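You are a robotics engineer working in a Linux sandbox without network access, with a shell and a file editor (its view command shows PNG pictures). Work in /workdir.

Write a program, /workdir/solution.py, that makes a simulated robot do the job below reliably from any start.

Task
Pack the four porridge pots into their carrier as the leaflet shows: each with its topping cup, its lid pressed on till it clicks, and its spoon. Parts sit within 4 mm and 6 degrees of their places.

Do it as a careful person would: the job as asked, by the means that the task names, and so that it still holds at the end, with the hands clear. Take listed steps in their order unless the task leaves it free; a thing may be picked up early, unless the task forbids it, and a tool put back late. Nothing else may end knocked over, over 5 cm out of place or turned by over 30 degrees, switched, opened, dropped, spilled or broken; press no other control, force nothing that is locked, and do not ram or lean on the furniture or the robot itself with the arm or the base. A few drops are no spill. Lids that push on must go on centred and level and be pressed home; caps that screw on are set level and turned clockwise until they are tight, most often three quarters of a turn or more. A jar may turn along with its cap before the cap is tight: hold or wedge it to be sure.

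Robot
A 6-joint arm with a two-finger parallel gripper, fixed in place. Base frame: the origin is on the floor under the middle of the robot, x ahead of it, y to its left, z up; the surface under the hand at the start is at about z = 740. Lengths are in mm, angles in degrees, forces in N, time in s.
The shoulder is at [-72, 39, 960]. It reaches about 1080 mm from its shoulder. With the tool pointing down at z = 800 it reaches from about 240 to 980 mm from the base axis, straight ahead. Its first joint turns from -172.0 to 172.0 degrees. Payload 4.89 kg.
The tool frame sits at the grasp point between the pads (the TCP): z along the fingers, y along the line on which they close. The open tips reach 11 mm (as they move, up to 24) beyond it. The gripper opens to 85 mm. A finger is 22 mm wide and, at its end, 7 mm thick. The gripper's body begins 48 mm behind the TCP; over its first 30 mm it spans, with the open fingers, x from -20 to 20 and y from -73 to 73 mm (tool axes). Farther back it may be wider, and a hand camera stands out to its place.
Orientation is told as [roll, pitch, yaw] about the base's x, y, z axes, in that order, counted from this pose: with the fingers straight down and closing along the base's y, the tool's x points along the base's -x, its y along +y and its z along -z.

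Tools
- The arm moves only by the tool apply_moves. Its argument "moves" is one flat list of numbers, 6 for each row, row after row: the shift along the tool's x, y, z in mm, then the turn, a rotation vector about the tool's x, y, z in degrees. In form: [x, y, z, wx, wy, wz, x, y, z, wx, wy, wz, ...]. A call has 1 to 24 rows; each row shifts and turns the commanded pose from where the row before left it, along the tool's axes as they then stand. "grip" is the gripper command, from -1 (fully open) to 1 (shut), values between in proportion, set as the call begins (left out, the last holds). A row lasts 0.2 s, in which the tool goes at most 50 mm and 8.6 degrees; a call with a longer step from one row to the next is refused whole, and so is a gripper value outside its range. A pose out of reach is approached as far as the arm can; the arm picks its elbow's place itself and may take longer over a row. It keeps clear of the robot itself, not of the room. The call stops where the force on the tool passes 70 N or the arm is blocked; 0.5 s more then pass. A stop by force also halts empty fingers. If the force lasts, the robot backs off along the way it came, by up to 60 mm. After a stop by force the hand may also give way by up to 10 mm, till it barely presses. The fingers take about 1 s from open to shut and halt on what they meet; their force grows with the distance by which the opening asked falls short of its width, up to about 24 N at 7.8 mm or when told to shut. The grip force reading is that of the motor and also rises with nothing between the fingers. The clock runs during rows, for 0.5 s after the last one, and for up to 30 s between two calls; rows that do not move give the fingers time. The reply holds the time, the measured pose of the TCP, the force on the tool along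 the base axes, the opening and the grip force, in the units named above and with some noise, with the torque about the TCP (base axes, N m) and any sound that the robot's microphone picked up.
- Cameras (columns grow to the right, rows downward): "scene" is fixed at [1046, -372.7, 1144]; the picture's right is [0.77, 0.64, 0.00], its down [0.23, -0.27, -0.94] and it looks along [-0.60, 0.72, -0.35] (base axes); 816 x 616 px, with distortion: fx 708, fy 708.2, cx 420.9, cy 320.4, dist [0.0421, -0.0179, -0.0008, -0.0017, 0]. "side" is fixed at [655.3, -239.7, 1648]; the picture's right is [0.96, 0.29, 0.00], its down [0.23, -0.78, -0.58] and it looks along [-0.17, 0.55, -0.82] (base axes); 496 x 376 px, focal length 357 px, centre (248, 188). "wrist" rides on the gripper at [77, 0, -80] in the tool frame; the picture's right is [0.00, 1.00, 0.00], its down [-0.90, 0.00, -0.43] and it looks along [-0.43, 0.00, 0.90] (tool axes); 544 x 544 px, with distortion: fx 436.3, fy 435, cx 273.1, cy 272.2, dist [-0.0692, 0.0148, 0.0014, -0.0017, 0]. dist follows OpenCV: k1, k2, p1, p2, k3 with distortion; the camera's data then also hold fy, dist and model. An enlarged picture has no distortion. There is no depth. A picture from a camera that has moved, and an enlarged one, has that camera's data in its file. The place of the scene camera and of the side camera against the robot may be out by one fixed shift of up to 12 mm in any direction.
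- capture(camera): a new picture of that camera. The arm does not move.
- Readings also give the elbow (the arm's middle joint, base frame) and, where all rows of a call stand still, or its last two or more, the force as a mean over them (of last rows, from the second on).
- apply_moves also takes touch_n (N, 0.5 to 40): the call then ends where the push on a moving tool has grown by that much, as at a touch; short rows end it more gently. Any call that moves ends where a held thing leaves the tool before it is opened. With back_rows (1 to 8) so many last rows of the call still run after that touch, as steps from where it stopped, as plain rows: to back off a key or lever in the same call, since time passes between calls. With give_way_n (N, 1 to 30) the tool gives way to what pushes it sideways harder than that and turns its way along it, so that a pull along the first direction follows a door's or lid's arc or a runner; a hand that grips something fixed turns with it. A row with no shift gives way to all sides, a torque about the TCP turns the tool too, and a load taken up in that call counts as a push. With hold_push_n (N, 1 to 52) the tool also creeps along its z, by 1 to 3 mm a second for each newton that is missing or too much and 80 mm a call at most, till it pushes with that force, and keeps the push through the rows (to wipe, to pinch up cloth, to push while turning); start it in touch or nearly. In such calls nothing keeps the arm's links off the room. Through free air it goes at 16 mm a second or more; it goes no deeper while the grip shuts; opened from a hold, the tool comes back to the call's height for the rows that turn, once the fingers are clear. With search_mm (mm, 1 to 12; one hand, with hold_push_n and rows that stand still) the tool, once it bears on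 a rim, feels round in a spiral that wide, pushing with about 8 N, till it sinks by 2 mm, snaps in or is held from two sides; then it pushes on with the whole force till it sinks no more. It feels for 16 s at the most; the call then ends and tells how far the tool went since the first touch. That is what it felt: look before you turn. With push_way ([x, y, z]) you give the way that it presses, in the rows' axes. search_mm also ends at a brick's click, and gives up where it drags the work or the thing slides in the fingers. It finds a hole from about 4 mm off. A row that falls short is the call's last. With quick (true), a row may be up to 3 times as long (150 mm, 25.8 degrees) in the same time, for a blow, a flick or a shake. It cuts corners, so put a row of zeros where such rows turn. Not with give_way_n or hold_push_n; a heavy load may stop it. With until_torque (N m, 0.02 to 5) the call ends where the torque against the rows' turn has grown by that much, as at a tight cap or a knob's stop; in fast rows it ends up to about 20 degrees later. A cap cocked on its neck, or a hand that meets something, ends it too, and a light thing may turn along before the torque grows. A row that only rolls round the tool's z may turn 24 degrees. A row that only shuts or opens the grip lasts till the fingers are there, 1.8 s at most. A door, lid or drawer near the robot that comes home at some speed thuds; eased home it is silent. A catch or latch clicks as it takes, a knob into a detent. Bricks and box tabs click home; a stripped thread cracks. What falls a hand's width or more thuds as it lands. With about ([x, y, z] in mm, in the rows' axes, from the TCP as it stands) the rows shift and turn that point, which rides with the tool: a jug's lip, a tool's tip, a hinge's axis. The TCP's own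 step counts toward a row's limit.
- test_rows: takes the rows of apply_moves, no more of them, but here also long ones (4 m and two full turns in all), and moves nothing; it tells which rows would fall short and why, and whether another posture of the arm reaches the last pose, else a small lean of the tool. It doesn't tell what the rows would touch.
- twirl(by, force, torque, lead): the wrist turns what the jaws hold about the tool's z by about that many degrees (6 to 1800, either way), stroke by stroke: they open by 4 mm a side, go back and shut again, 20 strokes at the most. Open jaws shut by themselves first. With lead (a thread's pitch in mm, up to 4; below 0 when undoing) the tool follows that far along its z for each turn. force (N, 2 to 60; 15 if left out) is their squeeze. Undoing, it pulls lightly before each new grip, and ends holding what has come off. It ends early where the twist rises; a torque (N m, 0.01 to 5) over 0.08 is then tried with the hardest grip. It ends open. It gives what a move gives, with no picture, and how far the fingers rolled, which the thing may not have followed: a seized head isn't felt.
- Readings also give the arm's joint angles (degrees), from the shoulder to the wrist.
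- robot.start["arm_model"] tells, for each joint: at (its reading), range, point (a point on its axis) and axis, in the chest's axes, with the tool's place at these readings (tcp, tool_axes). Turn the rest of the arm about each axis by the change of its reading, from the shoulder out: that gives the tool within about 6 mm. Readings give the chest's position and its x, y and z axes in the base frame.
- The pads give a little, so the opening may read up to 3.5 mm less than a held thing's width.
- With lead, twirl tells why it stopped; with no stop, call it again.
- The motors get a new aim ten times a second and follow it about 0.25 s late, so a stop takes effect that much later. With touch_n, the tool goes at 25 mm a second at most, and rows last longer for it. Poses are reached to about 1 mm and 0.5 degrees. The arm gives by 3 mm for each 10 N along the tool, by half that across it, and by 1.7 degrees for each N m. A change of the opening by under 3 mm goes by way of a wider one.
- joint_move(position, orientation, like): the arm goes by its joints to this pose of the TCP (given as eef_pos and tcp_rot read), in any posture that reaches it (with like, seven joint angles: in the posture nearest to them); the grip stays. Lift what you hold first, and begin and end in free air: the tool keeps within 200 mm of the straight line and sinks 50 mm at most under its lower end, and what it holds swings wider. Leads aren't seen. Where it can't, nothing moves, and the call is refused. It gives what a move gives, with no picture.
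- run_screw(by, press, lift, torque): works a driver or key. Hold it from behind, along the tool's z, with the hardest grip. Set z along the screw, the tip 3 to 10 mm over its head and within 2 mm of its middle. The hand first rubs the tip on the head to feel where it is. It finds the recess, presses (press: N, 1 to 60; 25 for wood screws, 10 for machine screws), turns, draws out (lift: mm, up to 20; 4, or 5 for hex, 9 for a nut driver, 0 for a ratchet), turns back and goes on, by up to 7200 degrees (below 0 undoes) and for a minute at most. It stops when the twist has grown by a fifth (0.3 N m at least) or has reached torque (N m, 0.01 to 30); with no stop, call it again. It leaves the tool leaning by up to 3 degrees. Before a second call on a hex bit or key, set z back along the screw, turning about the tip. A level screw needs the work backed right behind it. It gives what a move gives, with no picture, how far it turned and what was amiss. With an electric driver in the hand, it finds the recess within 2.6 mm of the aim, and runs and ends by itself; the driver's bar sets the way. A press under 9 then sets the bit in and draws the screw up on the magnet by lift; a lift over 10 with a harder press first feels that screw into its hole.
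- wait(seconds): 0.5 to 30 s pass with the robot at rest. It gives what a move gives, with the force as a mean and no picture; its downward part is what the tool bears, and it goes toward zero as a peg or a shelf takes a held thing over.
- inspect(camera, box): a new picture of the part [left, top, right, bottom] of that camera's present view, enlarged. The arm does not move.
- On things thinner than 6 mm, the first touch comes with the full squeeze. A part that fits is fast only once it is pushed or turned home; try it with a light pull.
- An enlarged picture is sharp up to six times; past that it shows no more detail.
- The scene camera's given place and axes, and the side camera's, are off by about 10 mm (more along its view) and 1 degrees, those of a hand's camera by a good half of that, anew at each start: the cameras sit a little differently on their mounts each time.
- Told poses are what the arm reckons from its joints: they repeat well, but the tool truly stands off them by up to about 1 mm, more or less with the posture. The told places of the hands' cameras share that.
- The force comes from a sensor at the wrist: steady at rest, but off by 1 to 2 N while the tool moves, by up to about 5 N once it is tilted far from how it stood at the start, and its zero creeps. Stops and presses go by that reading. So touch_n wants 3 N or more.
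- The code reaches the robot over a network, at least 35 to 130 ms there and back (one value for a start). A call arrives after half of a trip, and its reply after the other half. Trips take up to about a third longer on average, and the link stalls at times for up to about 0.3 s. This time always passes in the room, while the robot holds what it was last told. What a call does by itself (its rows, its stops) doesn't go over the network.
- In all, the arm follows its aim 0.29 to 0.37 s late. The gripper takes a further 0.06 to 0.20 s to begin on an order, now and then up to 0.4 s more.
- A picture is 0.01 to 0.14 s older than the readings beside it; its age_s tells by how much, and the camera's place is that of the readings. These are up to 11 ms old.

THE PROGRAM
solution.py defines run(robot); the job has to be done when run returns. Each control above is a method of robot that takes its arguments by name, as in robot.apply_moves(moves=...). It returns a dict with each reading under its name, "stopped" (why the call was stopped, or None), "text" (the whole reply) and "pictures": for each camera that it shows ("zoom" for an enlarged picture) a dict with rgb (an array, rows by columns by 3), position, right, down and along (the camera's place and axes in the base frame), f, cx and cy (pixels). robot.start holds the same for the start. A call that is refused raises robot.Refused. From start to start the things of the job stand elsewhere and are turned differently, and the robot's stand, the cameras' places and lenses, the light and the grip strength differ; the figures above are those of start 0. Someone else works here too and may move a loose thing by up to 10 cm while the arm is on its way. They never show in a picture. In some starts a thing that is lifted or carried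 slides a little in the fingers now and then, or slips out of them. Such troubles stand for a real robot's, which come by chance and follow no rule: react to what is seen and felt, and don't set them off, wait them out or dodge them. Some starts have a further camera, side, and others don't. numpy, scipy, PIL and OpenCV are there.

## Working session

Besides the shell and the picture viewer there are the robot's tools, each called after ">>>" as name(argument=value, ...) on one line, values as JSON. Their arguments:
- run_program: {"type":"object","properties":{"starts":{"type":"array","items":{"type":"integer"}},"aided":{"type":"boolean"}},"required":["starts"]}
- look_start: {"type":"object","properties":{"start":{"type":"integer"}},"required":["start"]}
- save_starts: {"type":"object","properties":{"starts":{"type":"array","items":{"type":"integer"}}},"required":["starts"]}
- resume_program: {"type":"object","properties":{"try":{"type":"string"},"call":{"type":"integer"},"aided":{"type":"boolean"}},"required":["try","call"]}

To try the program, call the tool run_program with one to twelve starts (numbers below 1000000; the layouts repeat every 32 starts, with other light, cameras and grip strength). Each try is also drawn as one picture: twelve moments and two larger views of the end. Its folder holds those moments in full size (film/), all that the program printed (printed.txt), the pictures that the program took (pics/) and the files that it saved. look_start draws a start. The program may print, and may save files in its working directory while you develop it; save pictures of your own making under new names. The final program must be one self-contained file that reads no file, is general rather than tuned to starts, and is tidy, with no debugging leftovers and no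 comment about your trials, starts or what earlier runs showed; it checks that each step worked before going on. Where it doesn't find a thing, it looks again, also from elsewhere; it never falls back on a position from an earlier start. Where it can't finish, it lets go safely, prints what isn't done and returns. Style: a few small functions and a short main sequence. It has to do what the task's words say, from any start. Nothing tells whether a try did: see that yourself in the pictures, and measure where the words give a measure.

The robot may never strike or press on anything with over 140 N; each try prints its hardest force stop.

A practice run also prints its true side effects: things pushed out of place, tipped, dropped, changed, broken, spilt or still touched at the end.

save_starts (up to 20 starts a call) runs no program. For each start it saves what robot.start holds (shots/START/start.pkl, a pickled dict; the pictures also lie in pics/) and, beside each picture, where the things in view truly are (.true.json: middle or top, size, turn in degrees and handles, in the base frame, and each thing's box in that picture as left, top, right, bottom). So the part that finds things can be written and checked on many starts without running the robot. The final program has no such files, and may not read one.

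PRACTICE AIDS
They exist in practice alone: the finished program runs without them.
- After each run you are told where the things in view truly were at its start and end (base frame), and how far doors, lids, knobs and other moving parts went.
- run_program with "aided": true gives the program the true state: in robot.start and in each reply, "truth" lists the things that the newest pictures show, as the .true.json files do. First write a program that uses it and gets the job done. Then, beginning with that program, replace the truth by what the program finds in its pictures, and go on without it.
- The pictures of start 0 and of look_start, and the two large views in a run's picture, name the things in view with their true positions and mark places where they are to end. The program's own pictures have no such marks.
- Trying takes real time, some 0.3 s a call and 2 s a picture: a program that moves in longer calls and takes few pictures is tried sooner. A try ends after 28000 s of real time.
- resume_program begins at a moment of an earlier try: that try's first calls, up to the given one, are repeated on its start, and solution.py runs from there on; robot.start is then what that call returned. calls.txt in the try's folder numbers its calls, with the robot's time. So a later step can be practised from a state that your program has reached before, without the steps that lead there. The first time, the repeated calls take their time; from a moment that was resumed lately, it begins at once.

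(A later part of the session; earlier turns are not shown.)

>>> run_program(starts=[164,165,166,167,168,169,170,171,172,173,174,175])

```text
start 164: the program ran to its end; ended at 582 s after 304 calls; force stops 0; side effects: none; picture: runs/053_start164/film.png
truly, at the start (base frame, mm): pot carrier middle [498.0, 467.0, 756.0], turned -45.0 degrees; porridge pot middle [74.0, 598.0, 782.0], turned -124.0 degrees; hazelnut cup middle [208.0, 651.0, 764.0], turned 52.0 degrees; porridge spoon middle [213.0, 535.0, 804.0], turned -45.0 degrees; porridge pot middle [409.0, 798.0, 782.0], turned -28.0 degrees; chocolate cup middle [664.0, 295.0, 764.0], turned 20.0 degrees; porridge spoon middle [142.0, 606.0, 804.0], turned -45.0 degrees; porridge pot middle [184.0, 782.0, 787.0], turned -128.0 degrees; raspberry cup middle [472.0, 659.0, 754.0], turned 49.0 degrees; porridge spoon middle [573.0, 159.0, 804.0], turned -45.0 degrees; porridge pot middle [349.0, 482.0, 782.0], turned 133.0 degrees; banana cup middle [383.0, 381.0, 754.0], turned 42.0 degrees; porridge spoon middle [644.0, 89.0, 804.0], turned -45.0 degrees; pot lid middle [713.0, 401.0, 756.0], turned 116.0 degrees; pot lid middle [800.0, 273.0, 760.0], turned -125.0 degrees; pot lid middle [870.0, 168.0, 750.0], turned 155.0 degrees
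truly, at the end (base frame, mm): pot carrier middle [498.0, 467.0, 756.0], turned -45.0 degrees; porridge pot middle [426.0, 561.0, 796.0], turned -119.0 degrees; hazelnut cup middle [426.0, 561.0, 834.0], turned -3.0 degrees; porridge spoon middle [389.0, 523.0, 803.0], turned -45.0 degrees; porridge pot middle [482.0, 505.0, 796.0], turned -3.0 degrees; chocolate cup middle [481.0, 505.0, 834.0], turned 46.0 degrees; porridge spoon middle [444.0, 469.0, 803.0], turned -45.0 degrees; porridge pot middle [536.0, 450.0, 796.0], turned -163.0 degrees; raspberry cup middle [536.0, 449.0, 834.0], turned 34.0 degrees; porridge spoon middle [499.0, 415.0, 803.0], turned -45.0 degrees; porridge pot middle [591.0, 396.0, 796.0], turned 118.0 degrees; banana cup middle [591.0, 397.0, 834.0], turned 38.0 degrees; porridge spoon middle [554.0, 357.0, 803.0], turned -45.0 degrees; pot lid middle [426.0, 561.0, 841.0], turned 161.0 degrees; pot lid middle [482.0, 505.0, 841.0], turned -100.0 degrees; pot lid middle [536.0, 450.0, 841.0], turned 130.0 degrees

start 165: the program ran to its end; ended at 745 s after 348 calls; force stops 0; side effects: none; picture: runs/053_start165/film.png
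truly, at the start (base frame, mm): pot carrier middle [498.0, 538.0, 756.0], turned -45.0 degrees; porridge pot middle [345.0, 781.0, 792.0], turned 150.0 degrees; hazelnut cup middle [449.0, 944.0, 754.0], turned -125.0 degrees; porridge spoon middle [213.0, 606.0, 804.0], turned -45.0 degrees; porridge pot middle [303.0, 491.0, 767.0], turned -145.0 degrees; chocolate cup middle [479.0, 415.0, 754.0], turned 3.0 degrees; porridge spoon middle [142.0, 677.0, 804.0], turned -45.0 degrees; porridge pot middle [46.0, 701.0, 782.0], turned 75.0 degrees; raspberry cup middle [118.0, 771.0, 759.0], turned -103.0 degrees; porridge spoon middle [566.0, 252.0, 804.0], turned -45.0 degrees; porridge pot middle [408.0, 863.0, 782.0], turned 36.0 degrees; banana cup middle [357.0, 437.0, 754.0], turned -89.0 degrees; porridge spoon middle [637.0, 182.0, 804.0], turned -45.0 degrees; pot lid middle [605.0, 605.0, 750.0], turned 64.0 degrees; pot lid middle [854.0, 266.0, 755.0], turned -161.0 degrees; pot lid middle [778.0, 355.0, 760.0], turned -25.0 degrees
truly, at the end (base frame, mm): pot carrier middle [498.0, 538.0, 756.0], turned -45.0 degrees; porridge pot middle [425.0, 632.0, 796.0], turned 135.0 degrees; hazelnut cup middle [425.0, 632.0, 834.0], turned 160.0 degrees; porridge spoon middle [389.0, 595.0, 803.0], turned -46.0 degrees; porridge pot middle [481.0, 574.0, 796.0], turned -138.0 degrees; chocolate cup middle [481.0, 574.0, 834.0], turned -66.0 degrees; porridge spoon middle [444.0, 539.0, 803.0], turned -45.0 degrees; porridge pot middle [536.0, 521.0, 796.0], turned 30.0 degrees; raspberry cup middle [536.0, 521.0, 834.0], turned -147.0 degrees; porridge spoon middle [500.0, 483.0, 803.0], turned -45.0 degrees; porridge pot middle [591.0, 466.0, 796.0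], turned 61.0 degrees; banana cup middle [591.0, 466.0, 834.0], turned -104.0 degrees; porridge spoon middle [554.0, 428.0, 803.0], turned -45.0 degrees; pot lid middle [425.0, 632.0, 841.0], turned 99.0 degrees; pot lid middle [481.0, 574.0, 841.0], turned -127.0 degrees; pot lid middle [536.0, 521.0, 841.0], turned -10.0 degrees
Setback: the red pot wasn't between the fingers.

start 166: the program ran to its end; ended at 772 s after 372 calls; force stops 0; side effects: none; picture: runs/053_start166/film.png
truly, at the start (base frame, mm): pot carrier middle [463.0, 574.0, 756.0], turned -45.0 degrees; porridge pot middle [325.0, 782.0, 792.0], turned -32.0 degrees; hazelnut cup middle [341.0, 477.0, 754.0], turned 126.0 degrees; porridge spoon middle [155.0, 636.0, 804.0], turned -39.0 degrees; porridge pot middle [31.0, 738.0, 792.0], turned 35.0 degrees; chocolate cup middle [809.0, 481.0, 754.0], turned -148.0 degrees; porridge spoon middle [78.0, 699.0, 804.0], turned -39.0 degrees; porridge pot middle [495.0, 716.0, 782.0], turned 19.0 degrees; raspberry cup middle [340.0, 933.0, 754.0], turned -156.0 degrees; porridge spoon middle [531.0, 288.0, 804.0], turned -45.0 degrees; porridge pot middle [92.0, 871.0, 782.0], turned -20.0 degrees; banana cup middle [394.0, 384.0, 754.0], turned 142.0 degrees; porridge spoon middle [602.0, 217.0, 804.0], turned -45.0 degrees; pot lid middle [613.0, 586.0, 750.0], turned 124.0 degrees; pot lid middle [589.0, 411.0, 760.0], turned -133.0 degrees; pot lid middle [660.0, 250.0, 760.0], turned -162.0 degrees
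truly, at the end (base frame, mm): pot carrier middle [463.0, 574.0, 756.0], turned -45.0 degrees; porridge pot middle [390.0, 667.0, 796.0], turned -38.0 degrees; hazelnut cup middle [389.0, 667.0, 834.0], turned 131.0 degrees; porridge spoon middle [353.0, 630.0, 803.0], turned -45.0 degrees; porridge pot middle [445.0, 611.0, 796.0], turned 30.0 degrees; chocolate cup middle [445.0, 612.0, 834.0], turned -133.0 degrees; porridge spoon middle [409.0, 574.0, 803.0], turned -46.0 degrees; porridge pot middle [501.0, 557.0, 796.0], turned 14.0 degrees; raspberry cup middle [501.0, 556.0, 834.0], turned -150.0 degrees; porridge spoon middle [464.0, 519.0, 803.0], turned -45.0 degrees; porridge pot middle [556.0, 502.0, 796.0], turned -55.0 degrees; banana cup middle [556.0, 503.0, 834.0], turned 136.0 degrees; porridge spoon middle [521.0, 465.0, 803.0], turned -46.0 degrees; pot lid middle [390.0, 667.0, 841.0], turned 50.0 degrees; pot lid middle [445.0, 611.0, 841.0], turned -177.0 degrees; pot lid middle [501.0, 557.0, 841.0], turned -128.0 degrees
Setback: the blue lid slipped out of the fingers.
Setback: the yellow spoon slipped out of the fingers.

start 167: the program ran to its end; ended at 834 s after 390 calls; force stops 0; side effects: none; picture: runs/053_start167/film.png
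truly, at the start (base frame, mm): pot carrier middle [520.0, 474.0, 756.0], turned -125.0 degrees; porridge pot middle [345.0, 665.0, 792.0], turned 59.0 degrees; hazelnut cup middle [152.0, 587.0, 754.0], turned -138.0 degrees; porridge spoon middle [248.0, 588.0, 804.0], turned -45.0 degrees; porridge pot middle [264.0, 484.0, 782.0], turned -12.0 degrees; chocolate cup middle [571.0, 322.0, 754.0], turned 167.0 degrees; porridge spoon middle [177.0, 659.0, 804.0], turned -45.0 degrees; porridge pot middle [225.0, 909.0, 767.0], turned -140.0 degrees; raspberry cup middle [171.0, 770.0, 759.0], turned 56.0 degrees; porridge spoon middle [602.0, 217.0, 804.0], turned -45.0 degrees; porridge pot middle [403.0, 599.0, 782.0], turned -56.0 degrees; banana cup middle [808.0, 333.0, 764.0], turned -63.0 degrees; porridge spoon middle [672.0, 146.0, 804.0], turned -45.0 degrees; pot lid middle [874.0, 402.0, 750.0], turned 39.0 degrees; pot lid middle [757.0, 248.0, 760.0], turned 118.0 degrees; pot lid middle [891.0, 250.0, 757.0], turned -11.0 degrees
truly, at the end (base frame, mm): pot carrier middle [520.0, 474.0, 756.0], turned -125.0 degrees; porridge pot middle [600.0, 562.0, 796.0], turned 24.0 degrees; hazelnut cup middle [600.0, 562.0, 834.0], turned 147.0 degrees; porridge spoon middle [558.0, 592.0, 803.0], turned -126.0 degrees; porridge pot middle [554.0, 499.0, 796.0], turned -29.0 degrees; chocolate cup middle [553.0, 499.0, 834.0], turned 141.0 degrees; porridge spoon middle [513.0, 528.0, 803.0], turned -127.0 degrees; porridge pot middle [510.0, 434.0, 796.0], turned 164.0 degrees; raspberry cup middle [510.0, 434.0, 834.0], turned 10.0 degrees; porridge spoon middle [468.0, 465.0, 803.0], turned -126.0 degrees; porridge pot middle [464.0, 372.0, 796.0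], turned -81.0 degrees; banana cup middle [464.0, 372.0, 834.0], turned -59.0 degrees; porridge spoon middle [422.0, 402.0, 803.0], turned -126.0 degrees; pot lid middle [600.0, 562.0, 841.0], turned 64.0 degrees; pot lid middle [554.0, 499.0, 841.0], turned 148.0 degrees; pot lid middle [510.0, 434.0, 841.0], turned -47.0 degrees
Setback: the blue spoon slipped out of the fingers.
Setback: the blue spoon wasn't between the fingers.

start 168: the program ran to its end; ended at 579 s after 282 calls; force stops 0; side effects: none; picture: runs/053_start168/film.png
truly, at the start (base frame, mm): pot carrier middle [422.0, 606.0, 756.0], turned -41.0 degrees; porridge pot middle [269.0, 566.0, 782.0], turned -78.0 degrees; hazelnut cup middle [104.0, 613.0, 754.0], turned 113.0 degrees; porridge spoon middle [142.0, 677.0, 804.0], turned -45.0 degrees; porridge pot middle [119.0, 933.0, 782.0], turned -97.0 degrees; chocolate cup middle [355.0, 505.0, 754.0], turned -114.0 degrees; porridge spoon middle [71.0, 747.0, 804.0], turned -45.0 degrees; porridge pot middle [202.0, 836.0, 792.0], turned -73.0 degrees; raspberry cup middle [52.0, 867.0, 754.0], turned -178.0 degrees; porridge spoon middle [496.0, 323.0, 804.0], turned -45.0 degrees; porridge pot middle [438.0, 782.0, 767.0], turned 51.0 degrees; banana cup middle [612.0, 450.0, 764.0], turned -133.0 degrees; porridge spoon middle [566.0, 252.0, 804.0], turned -45.0 degrees; pot lid middle [747.0, 332.0, 759.0], turned 23.0 degrees; pot lid middle [619.0, 585.0, 750.0], turned 142.0 degrees; pot lid middle [430.0, 374.0, 756.0], turned 119.0 degrees
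truly, at the end (base frame, mm): pot carrier middle [422.0, 606.0, 756.0], turned -41.0 degrees; porridge pot middle [344.0, 693.0, 796.0], turned -79.0 degrees; hazelnut cup middle [344.0, 694.0, 834.0], turned 141.0 degrees; porridge spoon middle [310.0, 654.0, 803.0], turned -41.0 degrees; porridge pot middle [402.0, 643.0, 796.0], turned -89.0 degrees; chocolate cup middle [402.0, 643.0, 834.0], turned -114.0 degrees; porridge spoon middle [369.0, 603.0, 803.0], turned -41.0 degrees; porridge pot middle [461.0, 592.0, 796.0], turned -94.0 degrees; raspberry cup middle [461.0, 592.0, 834.0], turned 142.0 degrees; porridge spoon middle [428.0, 551.0, 803.0], turned -41.0 degrees; porridge pot middle [521.0, 540.0, 796.0], turned -147.0 degrees; banana cup middle [521.0, 540.0, 834.0], turned -124.0 degrees; porridge spoon middle [487.0, 501.0, 803.0], turned -42.0 degrees; pot lid middle [344.0, 693.0, 841.0], turned 71.0 degrees; pot lid middle [402.0, 643.0, 841.0], turned 111.0 degrees; pot lid middle [461.0, 592.0, 841.0], turned 129.0 degrees

start 169: the program ran to its end; ended at 880 s after 407 calls; force stops 0; side effects: none; picture: runs/053_start169/film.png
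truly, at the start (base frame, mm): pot carrier middle [451.0, 423.0, 756.0], turned 41.0 degrees; porridge pot middle [160.0, 692.0, 782.0], turned 113.0 degrees; hazelnut cup middle [501.0, 267.0, 754.0], turned 88.0 degrees; porridge spoon middle [248.0, 500.0, 804.0], turned -45.0 degrees; porridge pot middle [278.0, 738.0, 792.0], turned -28.0 degrees; chocolate cup middle [611.0, 68.0, 754.0], turned 125.0 degrees; porridge spoon middle [177.0, 571.0, 804.0], turned -45.0 degrees; porridge pot middle [299.0, 568.0, 792.0], turned -10.0 degrees; raspberry cup middle [207.0, 465.0, 754.0], turned -165.0 degrees; porridge spoon middle [602.0, 146.0, 804.0], turned -45.0 degrees; porridge pot middle [420.0, 829.0, 767.0], turned 138.0 degrees; banana cup middle [695.0, 442.0, 754.0], turned -136.0 degrees; porridge spoon middle [672.0, 76.0, 804.0], turned -45.0 degrees; pot lid middle [760.0, 210.0, 760.0], turned -46.0 degrees; pot lid middle [899.0, 154.0, 750.0], turned 103.0 degrees; pot lid middle [810.0, 72.0, 750.0], turned 172.0 degrees
truly, at the end (base frame, mm): pot carrier middle [451.0, 423.0, 756.0], turned 41.0 degrees; porridge pot middle [353.0, 356.0, 796.0], turned 74.0 degrees; hazelnut cup middle [353.0, 356.0, 834.0], turned 108.0 degrees; porridge spoon middle [388.0, 318.0, 803.0], turned 40.0 degrees; porridge pot middle [413.0, 409.0, 796.0], turned -57.0 degrees; chocolate cup middle [414.0, 409.0, 834.0], turned -45.0 degrees; porridge spoon middle [447.0, 369.0, 803.0], turned 41.0 degrees; porridge pot middle [472.0, 459.0, 796.0], turned -29.0 degrees; raspberry cup middle [472.0, 460.0, 834.0], turned 46.0 degrees; porridge spoon middle [506.0, 420.0, 803.0], turned 41.0 degrees; porridge pot middle [531.0, 510.0, 796.0], turned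 -107.0 degrees; banana cup middle [531.0, 510.0, 834.0], turned -125.0 degrees; porridge spoon middle [564.0, 471.0, 803.0], turned 40.0 degrees; pot lid middle [353.0, 356.0, 841.0], turned -15.0 degrees; pot lid middle [413.0, 409.0, 841.0], turned -176.0 degrees; pot lid middle [472.0, 459.0, 841.0], turned -97.0 degrees
Setback: the yellow pot wasn't between the fingers.
Setback: the hazelnut cup wasn't between the fingers.

start 170: the program ran to its end; ended at 648 s after 322 calls; force stops 0; side effects: none; picture: runs/053_start170/film.png
truly, at the start (base frame, mm): pot carrier middle [447.0, 437.0, 756.0], turned -126.0 degrees; porridge pot middle [-33.0, 726.0, 787.0], turned 49.0 degrees; hazelnut cup middle [293.0, 491.0, 754.0], turned -113.0 degrees; porridge spoon middle [92.0, 579.0, 804.0], turned -46.0 degrees; porridge pot middle [261.0, 718.0, 792.0], turned -170.0 degrees; chocolate cup middle [464.0, 127.0, 754.0], turned -159.0 degrees; porridge spoon middle [23.0, 651.0, 804.0], turned -46.0 degrees; porridge pot middle [62.0, 834.0, 782.0], turned -72.0 degrees; raspberry cup middle [223.0, 539.0, 754.0], turned 47.0 degrees; porridge spoon middle [480.0, 210.0, 804.0], turned -42.0 degrees; porridge pot middle [276.0, 854.0, 782.0], turned 46.0 degrees; banana cup middle [648.0, 118.0, 759.0], turned -7.0 degrees; porridge spoon middle [554.0, 143.0, 804.0], turned -42.0 degrees; pot lid middle [641.0, 427.0, 760.0], turned -166.0 degrees; pot lid middle [735.0, 190.0, 750.0], turned 14.0 degrees; pot lid middle [795.0, 304.0, 756.0], turned 12.0 degrees
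truly, at the end (base frame, mm): pot carrier middle [447.0, 437.0, 756.0], turned -126.0 degrees; porridge pot middle [529.0, 524.0, 796.0], turned 81.0 degrees; hazelnut cup middle [529.0, 524.0, 834.0], turned -130.0 degrees; porridge spoon middle [488.0, 553.0, 803.0], turned -126.0 degrees; porridge pot middle [481.0, 460.0, 796.0], turned 94.0 degrees; chocolate cup middle [481.0, 460.0, 834.0], turned -135.0 degrees; porridge spoon middle [441.0, 492.0, 803.0], turned -127.0 degrees; porridge pot middle [436.0, 398.0, 796.0], turned -119.0 degrees; raspberry cup middle [435.0, 398.0, 834.0], turned 21.0 degrees; porridge spoon middle [392.0, 428.0, 803.0], turned -126.0 degrees; porridge pot middle [390.0, 335.0, 796.0], turned 11.0 degrees; banana cup middle [390.0, 335.0, 834.0], turned 35.0 degrees; porridge spoon middle [348.0, 365.0, 803.0], turned -127.0 degrees; pot lid middle [529.0, 524.0, 841.0], turned -152.0 degrees; pot lid middle [481.0, 460.0, 841.0], turned 118.0 degrees; pot lid middle [436.0, 398.0, 841.0], turned 36.0 degrees
Setback: the chocolate cup wasn't between the fingers.

start 171: the program ran to its end; ended at 713 s after 340 calls; force stops 0; side effects: none; picture: runs/053_start171/film.png
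truly, at the start (base frame, mm): pot carrier middle [453.0, 494.0, 756.0], turned -46.0 degrees; porridge pot middle [462.0, 677.0, 782.0], turned 63.0 degrees; hazelnut cup middle [256.0, 446.0, 754.0], turned -12.0 degrees; porridge spoon middle [177.0, 571.0, 804.0], turned -45.0 degrees; porridge pot middle [151.0, 892.0, 767.0], turned -145.0 degrees; chocolate cup middle [616.0, 35.0, 759.0], turned -147.0 degrees; porridge spoon middle [107.0, 641.0, 804.0], turned -45.0 degrees; porridge pot middle [362.0, 830.0, 782.0], turned -128.0 degrees; raspberry cup middle [188.0, 721.0, 764.0], turned 143.0 degrees; porridge spoon middle [537.0, 181.0, 804.0], turned -48.0 degrees; porridge pot middle [393.0, 740.0, 792.0], turned 157.0 degrees; banana cup middle [355.0, 379.0, 754.0], turned 47.0 degrees; porridge spoon middle [603.0, 107.0, 804.0], turned -48.0 degrees; pot lid middle [667.0, 434.0, 750.0], turned 54.0 degrees; pot lid middle [596.0, 214.0, 760.0], turned 77.0 degrees; pot lid middle [848.0, 371.0, 750.0], turned -153.0 degrees
truly, at the end (base frame, mm): pot carrier middle [453.0, 494.0, 756.0], turned -46.0 degrees; porridge pot middle [384.0, 588.0, 796.0], turned 55.0 degrees; hazelnut cup middle [384.0, 588.0, 834.0], turned -8.0 degrees; porridge spoon middle [345.0, 554.0, 803.0], turned -46.0 degrees; porridge pot middle [436.0, 531.0, 796.0], turned 165.0 degrees; chocolate cup middle [437.0, 531.0, 834.0], turned -84.0 degrees; porridge spoon middle [399.0, 496.0, 803.0], turned -47.0 degrees; porridge pot middle [490.0, 476.0, 796.0], turned -144.0 degrees; raspberry cup middle [490.0, 476.0, 834.0], turned 106.0 degrees; porridge spoon middle [451.0, 440.0, 803.0], turned -47.0 degrees; porridge pot middle [544.0, 419.0, 796.0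], turned -180.0 degrees; banana cup middle [543.0, 419.0, 834.0], turned 41.0 degrees; porridge spoon middle [508.0, 386.0, 803.0], turned -47.0 degrees; pot lid middle [384.0, 588.0, 841.0], turned 88.0 degrees; pot lid middle [436.0, 531.0, 841.0], turned 171.0 degrees; pot lid middle [490.0, 476.0, 841.0], turned -130.0 degrees

start 172: the program ran to its end; ended at 722 s after 342 calls; force stops 0; side effects: none; picture: runs/053_start172/film.png
truly, at the start (base frame, mm): pot carrier middle [650.0, 499.0, 756.0], turned -136.0 degrees; porridge pot middle [554.0, 870.0, 782.0], turned 78.0 degrees; hazelnut cup middle [575.0, 591.0, 754.0], turned 17.0 degrees; porridge spoon middle [340.0, 609.0, 804.0], turned -44.0 degrees; porridge pot middle [489.0, 778.0, 792.0], turned -43.0 degrees; chocolate cup middle [918.0, 185.0, 754.0], turned -90.0 degrees; porridge spoon middle [268.0, 679.0, 804.0], turned -44.0 degrees; porridge pot middle [431.0, 949.0, 787.0], turned -72.0 degrees; raspberry cup middle [213.0, 739.0, 760.0], turned 175.0 degrees; porridge spoon middle [708.0, 252.0, 804.0], turned -45.0 degrees; porridge pot middle [291.0, 843.0, 782.0], turned -71.0 degrees; banana cup middle [965.0, 347.0, 764.0], turned 37.0 degrees; porridge spoon middle [778.0, 182.0, 804.0], turned -45.0 degrees; pot lid middle [616.0, 275.0, 750.0], turned -73.0 degrees; pot lid middle [827.0, 514.0, 750.0], turned -67.0 degrees; pot lid middle [774.0, 103.0, 750.0], turned 117.0 degrees
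truly, at the end (base frame, mm): pot carrier middle [650.0, 499.0, 756.0], turned -136.0 degrees; porridge pot middle [745.0, 571.0, 796.0], turned 30.0 degrees; hazelnut cup middle [745.0, 571.0, 834.0], turned 1.0 degrees; porridge spoon middle [705.0, 604.0, 803.0], turned -136.0 degrees; porridge pot middle [688.0, 517.0, 796.0], turned -60.0 degrees; chocolate cup middle [688.0, 517.0, 834.0], turned -67.0 degrees; porridge spoon middle [652.0, 554.0, 803.0], turned -135.0 degrees; porridge pot middle [632.0, 462.0, 796.0], turned -46.0 degrees; raspberry cup middle [632.0, 462.0, 834.0], turned 126.0 degrees; porridge spoon middle [595.0, 500.0, 803.0], turned -136.0 degrees; porridge pot middle [577.0, 408.0, 796.0], turned -107.0 degrees; banana cup middle [577.0, 408.0, 834.0], turned 52.0 degrees; porridge spoon middle [540.0, 446.0, 803.0], turned -137.0 degrees; pot lid middle [745.0, 571.0, 841.0], turned -49.0 degrees; pot lid middle [688.0, 517.0, 841.0], turned -114.0 degrees; pot lid middle [632.0, 462.0, 841.0], turned 132.0 degrees
Setback: there is no free way.

start 173: the program ran to its end; ended at 646 s after 303 calls; force stops 0; side effects: none; picture: runs/053_start173/film.png
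truly, at the start (base frame, mm): pot carrier middle [541.0, 442.0, 756.0], turned -48.0 degrees; porridge pot middle [355.0, 330.0, 782.0], turned 136.0 degrees; hazelnut cup middle [462.0, 360.0, 754.0], turned -129.0 degrees; porridge spoon middle [229.0, 503.0, 804.0], turned -40.0 degrees; porridge pot middle [153.0, 721.0, 782.0], turned -156.0 degrees; chocolate cup middle [693.0, -13.0, 754.0], turned -155.0 degrees; porridge spoon middle [152.0, 568.0, 804.0], turned -40.0 degrees; porridge pot middle [360.0, 847.0, 767.0], turned 137.0 degrees; raspberry cup middle [471.0, 738.0, 754.0], turned 113.0 degrees; porridge spoon middle [602.0, 146.0, 804.0], turned -45.0 degrees; porridge pot middle [220.0, 652.0, 792.0], turned -112.0 degrees; banana cup middle [440.0, 269.0, 754.0], turned -123.0 degrees; porridge spoon middle [672.0, 76.0, 804.0], turned -45.0 degrees; pot lid middle [762.0, 189.0, 760.0], turned -132.0 degrees; pot lid middle [672.0, 231.0, 760.0], turned -108.0 degrees; pot lid middle [907.0, 164.0, 750.0], turned 113.0 degrees
truly, at the end (base frame, mm): pot carrier middle [541.0, 442.0, 756.0], turned -48.0 degrees; porridge pot middle [474.0, 539.0, 796.0], turned 149.0 degrees; hazelnut cup middle [474.0, 539.0, 834.0], turned -128.0 degrees; porridge spoon middle [436.0, 504.0, 803.0], turned -49.0 degrees; porridge pot middle [525.0, 480.0, 796.0], turned -144.0 degrees; chocolate cup middle [525.0, 480.0, 834.0], turned -113.0 degrees; porridge spoon middle [487.0, 445.0, 803.0], turned -48.0 degrees; porridge pot middle [577.0, 423.0, 796.0], turned -149.0 degrees; raspberry cup middle [577.0, 423.0, 834.0], turned 85.0 degrees; porridge spoon middle [539.0, 388.0, 803.0], turned -49.0 degrees; porridge pot middle [629.0, 364.0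, 796.0], turned -149.0 degrees; banana cup middle [629.0, 364.0, 834.0], turned -121.0 degrees; porridge spoon middle [590.0, 328.0, 803.0], turned -48.0 degrees; pot lid middle [474.0, 539.0, 841.0], turned -100.0 degrees; pot lid middle [525.0, 480.0, 841.0], turned -86.0 degrees; pot lid middle [577.0, 423.0, 841.0], turned 125.0 degrees

start 174: the program ran to its end; ended at 613 s after 284 calls; force stops 0; side effects: none; picture: runs/053_start174/film.png
truly, at the start (base frame, mm): pot carrier middle [488.0, 532.0, 756.0], turned 140.0 degrees; porridge pot middle [371.0, 387.0, 782.0], turned -94.0 degrees; hazelnut cup middle [98.0, 560.0, 754.0], turned -47.0 degrees; porridge spoon middle [177.0, 570.0, 804.0], turned -45.0 degrees; porridge pot middle [287.0, 701.0, 792.0], turned -135.0 degrees; chocolate cup middle [618.0, 77.0, 759.0], turned -113.0 degrees; porridge spoon middle [107.0, 641.0, 804.0], turned -45.0 degrees; porridge pot middle [266.0, 854.0, 792.0], turned 35.0 degrees; raspberry cup middle [242.0, 475.0, 754.0], turned 31.0 degrees; porridge spoon middle [531.0, 217.0, 804.0], turned -45.0 degrees; porridge pot middle [170.0, 776.0, 792.0], turned -26.0 degrees; banana cup middle [745.0, 394.0, 764.0], turned -12.0 degrees; porridge spoon middle [602.0, 146.0, 804.0], turned -45.0 degrees; pot lid middle [714.0, 127.0, 755.0], turned 166.0 degrees; pot lid middle [630.0, 238.0, 760.0], turned 23.0 degrees; pot lid middle [457.0, 310.0, 750.0], turned 139.0 degrees
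truly, at the end (base frame, mm): pot carrier middle [488.0, 532.0, 756.0], turned 140.0 degrees; porridge pot middle [568.0, 445.0, 796.0], turned -105.0 degrees; hazelnut cup middle [568.0, 445.0, 834.0], turned -87.0 degrees; porridge spoon middle [601.0, 484.0, 803.0], turned 140.0 degrees; porridge pot middle [509.0, 496.0, 796.0], turned 155.0 degrees; chocolate cup middle [509.0, 496.0, 834.0], turned -65.0 degrees; porridge spoon middle [544.0, 536.0, 803.0], turned 140.0 degrees; porridge pot middle [449.0, 545.0, 796.0], turned 5.0 degrees; raspberry cup middle [450.0, 545.0, 834.0], turned 20.0 degrees; porridge spoon middle [483.0, 585.0, 803.0], turned 141.0 degrees; porridge pot middle [391.0, 597.0, 796.0], turned -55.0 degrees; banana cup middle [391.0, 597.0, 834.0], turned 18.0 degrees; porridge spoon middle [423.0, 636.0, 803.0], turned 141.0 degrees; pot lid middle [568.0, 445.0, 841.0], turned -164.0 degrees; pot lid middle [509.0, 496.0, 841.0], turned 73.0 degrees; pot lid middle [449.0, 545.0, 841.0], turned 148.0 degrees

start 175: the program ran to its end; ended at 707 s after 334 calls; force stops 0; side effects: none; picture: runs/053_start175/film.png
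truly, at the start (base frame, mm): pot carrier middle [428.0, 538.0, 756.0], turned -45.0 degrees; porridge pot middle [223.0, 663.0, 792.0], turned -68.0 degrees; hazelnut cup middle [34.0, 759.0, 759.0], turned -50.0 degrees; porridge spoon middle [142.0, 606.0, 804.0], turned -45.0 degrees; porridge pot middle [244.0, 547.0, 782.0], turned -19.0 degrees; chocolate cup middle [660.0, 146.0, 754.0], turned -58.0 degrees; porridge spoon middle [71.0, 677.0, 804.0], turned -45.0 degrees; porridge pot middle [263.0, 819.0, 792.0], turned -126.0 degrees; raspberry cup middle [86.0, 586.0, 754.0], turned 7.0 degrees; porridge spoon middle [496.0, 256.0, 804.0], turned -46.0 degrees; porridge pot middle [434.0, 690.0, 767.0], turned 44.0 degrees; banana cup middle [629.0, 264.0, 764.0], turned 42.0 degrees; porridge spoon middle [565.0, 184.0, 804.0], turned -46.0 degrees; pot lid middle [316.0, 424.0, 750.0], turned -103.0 degrees; pot lid middle [658.0, 440.0, 760.0], turned -22.0 degrees; pot lid middle [788.0, 316.0, 760.0], turned -50.0 degrees
truly, at the end (base frame, mm): pot carrier middle [428.0, 538.0, 756.0], turned -45.0 degrees; porridge pot middle [355.0, 632.0, 796.0], turned -82.0 degrees; hazelnut cup middle [355.0, 632.0, 834.0], turned -97.0 degrees; porridge spoon middle [319.0, 595.0, 803.0], turned -45.0 degrees; porridge pot middle [409.0, 575.0, 796.0], turned 6.0 degrees; chocolate cup middle [410.0, 575.0, 834.0], turned -14.0 degrees; porridge spoon middle [374.0, 539.0, 803.0], turned -45.0 degrees; porridge pot middle [466.0, 520.0, 796.0], turned -140.0 degrees; raspberry cup middle [466.0, 521.0, 834.0], turned -38.0 degrees; porridge spoon middle [428.0, 484.0, 803.0], turned -45.0 degrees; porridge pot middle [521.0, 466.0, 796.0], turned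 -137.0 degrees; banana cup middle [520.0, 466.0, 834.0], turned 67.0 degrees; porridge spoon middle [485.0, 430.0, 803.0], turned -45.0 degrees; pot lid middle [355.0, 632.0, 841.0], turned -99.0 degrees; pot lid middle [409.0, 575.0, 841.0], turned -7.0 degrees; pot lid middle [466.0, 520.0, 841.0], turned -25.0 degrees
```

```bash
cd /workdir && cat dev/measure.py && cat dev/t55.py dev/t57.py && ls runs/053_start164 && cat dev/mont.py
```

```text
import numpy as np,sys
# start: carrier x y yaw | per day: pot x y, cup x y, spoon x y yaw   (heights were 796/834/841/803 throughout; lids had the pots' x y)
def measure(text):
    for l in text.strip().split('\n'):
        v=np.array(l.replace('|',' ').split(),float); s,(cx,cy,yaw),d=v[0],v[1:4],v[4:].reshape(4,7)
        a=np.radians(yaw);R=np.array([[np.cos(a),-np.sin(a)],[np.sin(a),np.cos(a)]]); xs=np.array([-117,-39,39,117.])
        loc=lambda p:(p-[cx,cy])@R
        e=lambda p,y:np.linalg.norm(loc(p)-np.c_[xs,[y]*4],axis=1).max()
        print(int(s),'pot %.1f cup %.1f spoon %.1f mm, spoon turn %.0f deg'%(e(d[:,:2],14),e(d[:,2:4],14),e(d[:,4:6],-37.05),abs((d[:,6]-yaw+180)%360-180).max()))
if __name__=='__main__': measure(sys.stdin.read())
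from t42 import *
def one(n):
    sc,V,T,q,get,N=load(48,n); W=[get(k) for k in N[-3:]]
    for p in sc.parts: p.pose=sc.seat(p).pose
    S.fit(sc.carrier,W,(3,3,.01,.01,.01,2),S.WIDE[1:],sc.others(sc.carrier))
    for p in sc.parts: p.pose=sc.seat(p).pose
    out='%d '%n; worst=0
    for p in sc.pots+sc.lids:
        sc.seen_in_seat(p,W); worst=max(worst,np.linalg.norm(p.middle-p.at(sc.seat(p).pose).middle))
    out+='pots/lids %.1f '%worst
    for p in sc.spoons:
        seat=sc.seat(p).pose; q=S.fit(p,W,(2,2,1,3,3,2),S.WIDE[1:],sc.others(p))
        d=S.apply(S.inverse(seat),p.middle)-S.SPOON.centre; r=S.step_between(seat,p.pose)[3:]
        out+='| %.2f (%4.1f %4.1f) r(%4.1f %4.1f) '%(q,d[0],d[1],r[0],r[1])
    return out
if __name__=='__main__':
    from multiprocessing import Pool
    cv2.setNumThreads(1)
    for o in Pool(2).imap(one,range(152,164)): print(o,flush=True)
from t42 import *
def one(n):
    sc,V,T,q,get,N=load(48,n); W=[get(k) for k in N[-3:]]
    for p in sc.parts: p.pose=sc.seat(p).pose
    out='%d '%n; t0=time.process_time()
    for p in sc.pots+sc.lids+sc.spoons:
        out+='%s%.1f '%('' if sc.seen_in_seat(p,W) else 'NOT ',p.tilt)
    out+='%.1fs | single: '%(time.process_time()-t0)
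    for k in N[-24:-3]:
        v=get(k,14)
        for p in sc.spoons:
            d=v.hand[:3,3]-sc.seat(p).pose[:3,3]
            if np.hypot(*d[:2])<40 and 170<d[2]<184 and 1000<v.eye[2]<1012:
                out+='%d %s%.1f  '%(k,'' if sc.seen_in_seat(p,[v]) else 'NOT ',p.tilt)
    return out
if __name__=='__main__':
    from multiprocessing import Pool
    cv2.setNumThreads(1)
    for o in Pool(2).imap(one,range(152,164)): print(o,flush=True)
calls.txt
film
film.png
pics
printed.txt
solution.py
import cv2,numpy as np
def mont(ims,cols=4,size=None):
    h,w=ims[0].shape[:2]
    if size: w,h=size,int(size*h/w)
    ims=[cv2.resize(i,(w,h),interpolation=cv2.INTER_AREA) for i in ims]
    while len(ims)%cols: ims.append(np.zeros_like(ims[0]))
    return np.vstack([np.hstack(ims[i:i+cols]) for i in range(0,len(ims),cols)])
```

>>> save_starts(starts=[164,165,166,167,168,169,170,171,172,173,174,175])

```text
shots/164: start.pkl, pics/000_scene.true.json, pics/000_wrist.true.json, pics/000_side.true.json
shots/165: start.pkl, pics/000_scene.true.json, pics/000_wrist.true.json, pics/000_side.true.json
shots/166: start.pkl, pics/000_scene.true.json, pics/000_wrist.true.json, pics/000_side.true.json
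shots/167: start.pkl, pics/000_scene.true.json, pics/000_wrist.true.json, pics/000_side.true.json
shots/168: start.pkl, pics/000_scene.true.json, pics/000_wrist.true.json, pics/000_side.true.json
shots/169: start.pkl, pics/000_scene.true.json, pics/000_wrist.true.json, pics/000_side.true.json
shots/170: start.pkl, pics/000_scene.true.json, pics/000_wrist.true.json, pics/000_side.true.json
shots/171: start.pkl, pics/000_scene.true.json, pics/000_wrist.true.json, pics/000_side.true.json
shots/172: start.pkl, pics/000_scene.true.json, pics/000_wrist.true.json, pics/000_side.true.json
shots/173: start.pkl, pics/000_scene.true.json, pics/000_wrist.true.json, pics/000_side.true.json
shots/174: start.pkl, pics/000_scene.true.json, pics/000_wrist.true.json, pics/000_side.true.json
shots/175: start.pkl, pics/000_scene.true.json, pics/000_wrist.true.json, pics/000_side.true.json
```

```bash
cd /workdir && python dev/measure.py <<'E'
164 498 467 -45 | 426 561 426 561 389 523 -45 | 482 505 481 505 444 469 -45 | 536 450 536 449 499 415 -45 | 591 396 591 397 554 357 -45
165 498 538 -45 | 425 632 425 632 389 595 -46 | 481 574 481 574 444 539 -45 | 536 521 536 521 500 483 -45 | 591 466 591 466 554 428 -45
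166 463 574 -45 | 390 667 389 667 353 630 -45 | 445 611 445 612 409 574 -46 | 501 557 501 556 464 519 -45 | 556 502 556 503 521 465 -46
167 520 474 -125 | 600 562 600 562 558 592 -126 | 554 499 553 499 513 528 -127 | 510 434 510 434 468 465 -126 | 464 372 464 372 422 402 -126
168 422 606 -41 | 344 693 344 694 310 654 -41 | 402 643 402 643 369 603 -41 | 461 592 461 592 428 551 -41 | 521 540 521 540 487 501 -42
169 451 423 41 | 353 356 353 356 388 318 40 | 413 409 414 409 447 369 41 | 472 459 472 460 506 420 41 | 531 510 531 510 564 471 40
170 447 437 -126 | 529 524 529 524 488 553 -126 | 481 460 481 460 441 492 -127 | 436 398 435 398 392 428 -126 | 390 335 390 335 348 365 -127
171 453 494 -46 | 384 588 384 588 345 554 -46 | 436 531 437 531 399 496 -47 | 490 476 490 476 451 440 -47 | 544 419 543 419 508 386 -47
172 650 499 -136 | 745 571 745 571 705 604 -136 | 688 517 688 517 652 554 -135 | 632 462 632 462 595 500 -136 | 577 408 577 408 540 446 -137
173 541 442 -48 | 474 539 474 539 436 504 -49 | 525 480 525 480 487 445 -48 | 577 423 577 423 539 388 -49 | 629 364 629 364 590 328 -48
174 488 532 140 | 568 445 568 445 601 484 140 | 509 496 509 496 544 536 140 | 449 545 450 545 483 585 141 | 391 597 391 597 423 636 141
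175 428 538 -45 | 355 632 355 632 319 595 -45 | 409 575 410 575 374 539 -45 | 466 520 466 521 428 484 -45 | 521 466 520 466 485 430 -45
E
cd dev && sed -i 's/load(48,n)/load(53,n)/; s/range(152,164)/range(164,176)/' t55.py && timeout 550 python t55.py; cd ..; for n in $(seq 164 175); do echo -n "$n snaps: "; grep -c -i "snap" runs/053_start$n/calls.txt; done; head -5 runs/053_start164/calls.txt; ls runs/053_start164/film
```

```text
164 pot 1.9 cup 2.9 spoon 1.8 mm, spoon turn 0 deg
165 pot 1.6 cup 1.6 spoon 1.4 mm, spoon turn 1 deg
166 pot 0.9 cup 1.9 spoon 1.5 mm, spoon turn 1 deg
167 pot 1.9 cup 1.9 spoon 2.6 mm, spoon turn 2 deg
168 pot 1.5 cup 1.5 spoon 1.7 mm, spoon turn 1 deg
169 pot 1.2 cup 1.9 spoon 1.4 mm, spoon turn 1 deg
170 pot 2.0 cup 2.0 spoon 2.2 mm, spoon turn 1 deg
171 pot 2.2 cup 2.2 spoon 2.4 mm, spoon turn 1 deg
172 pot 1.5 cup 1.5 spoon 4.5 mm, spoon turn 1 deg
173 pot 1.1 cup 1.1 spoon 2.9 mm, spoon turn 1 deg
174 pot 1.7 cup 1.7 spoon 2.4 mm, spoon turn 1 deg
175 pot 1.4 cup 1.4 spoon 1.4 mm, spoon turn 0 deg
164 pots/lids 1.5 | 0.73 ( 0.9 -0.6) r( 0.2  0.2) | 0.68 (-0.5 -0.2) r( 0.1  0.0) | 0.70 (-0.9  0.7) r( 0.2 -0.1) | 0.65 ( 0.3 -2.1) r( 1.9 -0.0) 
165 pots/lids 1.8 | 0.71 ( 0.2  0.3) r(-0.3  0.3) | 0.66 ( 0.4 -0.5) r( 0.0 -0.5) | 0.69 ( 1.0 -0.1) r( 0.6 -0.5) | 0.51 (-0.3 -1.2) r( 0.0  0.6) 
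166 pots/lids 1.5 | 0.76 (-1.1 -0.4) r(-0.2  0.8) | 0.72 (-0.4 -0.6) r( 0.1  0.2) | 0.71 ( 0.2 -0.5) r( 0.5 -0.1) | 0.63 ( 0.9  2.5) r(-1.4 -0.1) 
167 pots/lids 1.2 | 0.79 (-0.3 -0.2) r( 0.2  0.1) | 0.74 (-0.2 -0.2) r( 0.2 -0.0) | 0.74 (-0.8 -0.3) r( 0.1 -0.3) | 0.70 (-1.0 -0.4) r( 0.5  0.1) 
168 pots/lids 1.5 | 0.73 ( 0.6  0.5) r( 0.4  0.1) | 0.76 ( 0.8 -0.5) r( 0.0  0.0) | 0.76 ( 0.6 -0.5) r( 0.2 -0.3) | 0.65 ( 0.2  0.5) r( 0.3 -0.0) 
169 pots/lids 1.5 | 0.70 ( 0.2 -0.6) r(-0.1  0.2) | 0.72 ( 0.3 -0.5) r(-0.2  0.2) | 0.75 ( 0.7 -0.9) r(-0.3  0.1) | 0.61 (-0.8 -1.0) r(-1.2  0.7) 
170 pots/lids 1.4 | 0.76 (-0.9  2.1) r(-1.7  0.4) | 0.74 (-0.7 -0.1) r( 0.5  0.3) | 0.74 ( 0.8 -1.9) r( 2.2  0.2) | 0.67 ( 0.1 -0.3) r( 0.5  0.0) 
171 pots/lids 1.1 | 0.72 (-0.9 -0.7) r( 0.0  0.6) | 0.64 (-0.2 -0.5) r( 0.4 -0.3) | 0.68 (-1.2 -1.9) r( 1.9 -0.3) | 0.60 (-0.6  2.4) r(-2.1 -0.0) 
172 pots/lids 1.2 | 0.67 ( 4.3  0.2) r( 0.0  4.6) | 0.67 (-0.8 -0.5) r(-0.3  0.1) | 0.71 ( 0.6 -0.8) r(-0.2 -0.3) | 0.63 (-1.4 -0.3) r(-0.0 -0.6) 
173 pots/lids 1.2 | 0.73 ( 0.9  0.4) r(-0.1 -0.1) | 0.66 ( 1.1 -0.5) r(-0.2 -0.3) | 0.71 (-0.6  0.4) r( 0.2  0.1) | 0.65 ( 0.2 -2.0) r( 1.7  0.3) 
174 pots/lids 1.2 | 0.62 ( 0.1  0.4) r( 0.6 -0.1) | 0.68 (-1.4 -1.9) r( 2.4  0.4) | 0.70 ( 0.2  0.3) r( 0.6 -0.2) | 0.65 ( 0.2  0.2) r( 0.5 -0.6) 
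175 pots/lids 1.5 | 0.73 (-0.2  0.3) r(-0.0  0.6) | 0.66 ( 0.4  0.2) r( 0.4 -0.4) | 0.69 (-0.2 -0.6) r( 0.6 -0.5) | 0.59 ( 0.1  1.1) r(-0.5 -0.8) 
164 snaps: 0
165 snaps: 0
166 snaps: 0
167 snaps: 0
168 snaps: 0
169 snaps: 0
170 snaps: 0
171 snaps: 0
172 snaps: 0
173 snaps: 0
174 snaps: 0
175 snaps: 0
1 4.5 s apply_moves
2 4.5 s capture
3 7.2 s apply_moves
4 7.2 s capture
5 11.2 s apply_moves
00_0s.png
01_32s.png
02_61s.png
03_82s.png
04_119s.png
05_156s.png
06_202s.png
07_251s.png
08_315s.png
09_396s.png
10_490s.png
11_582s.png
```

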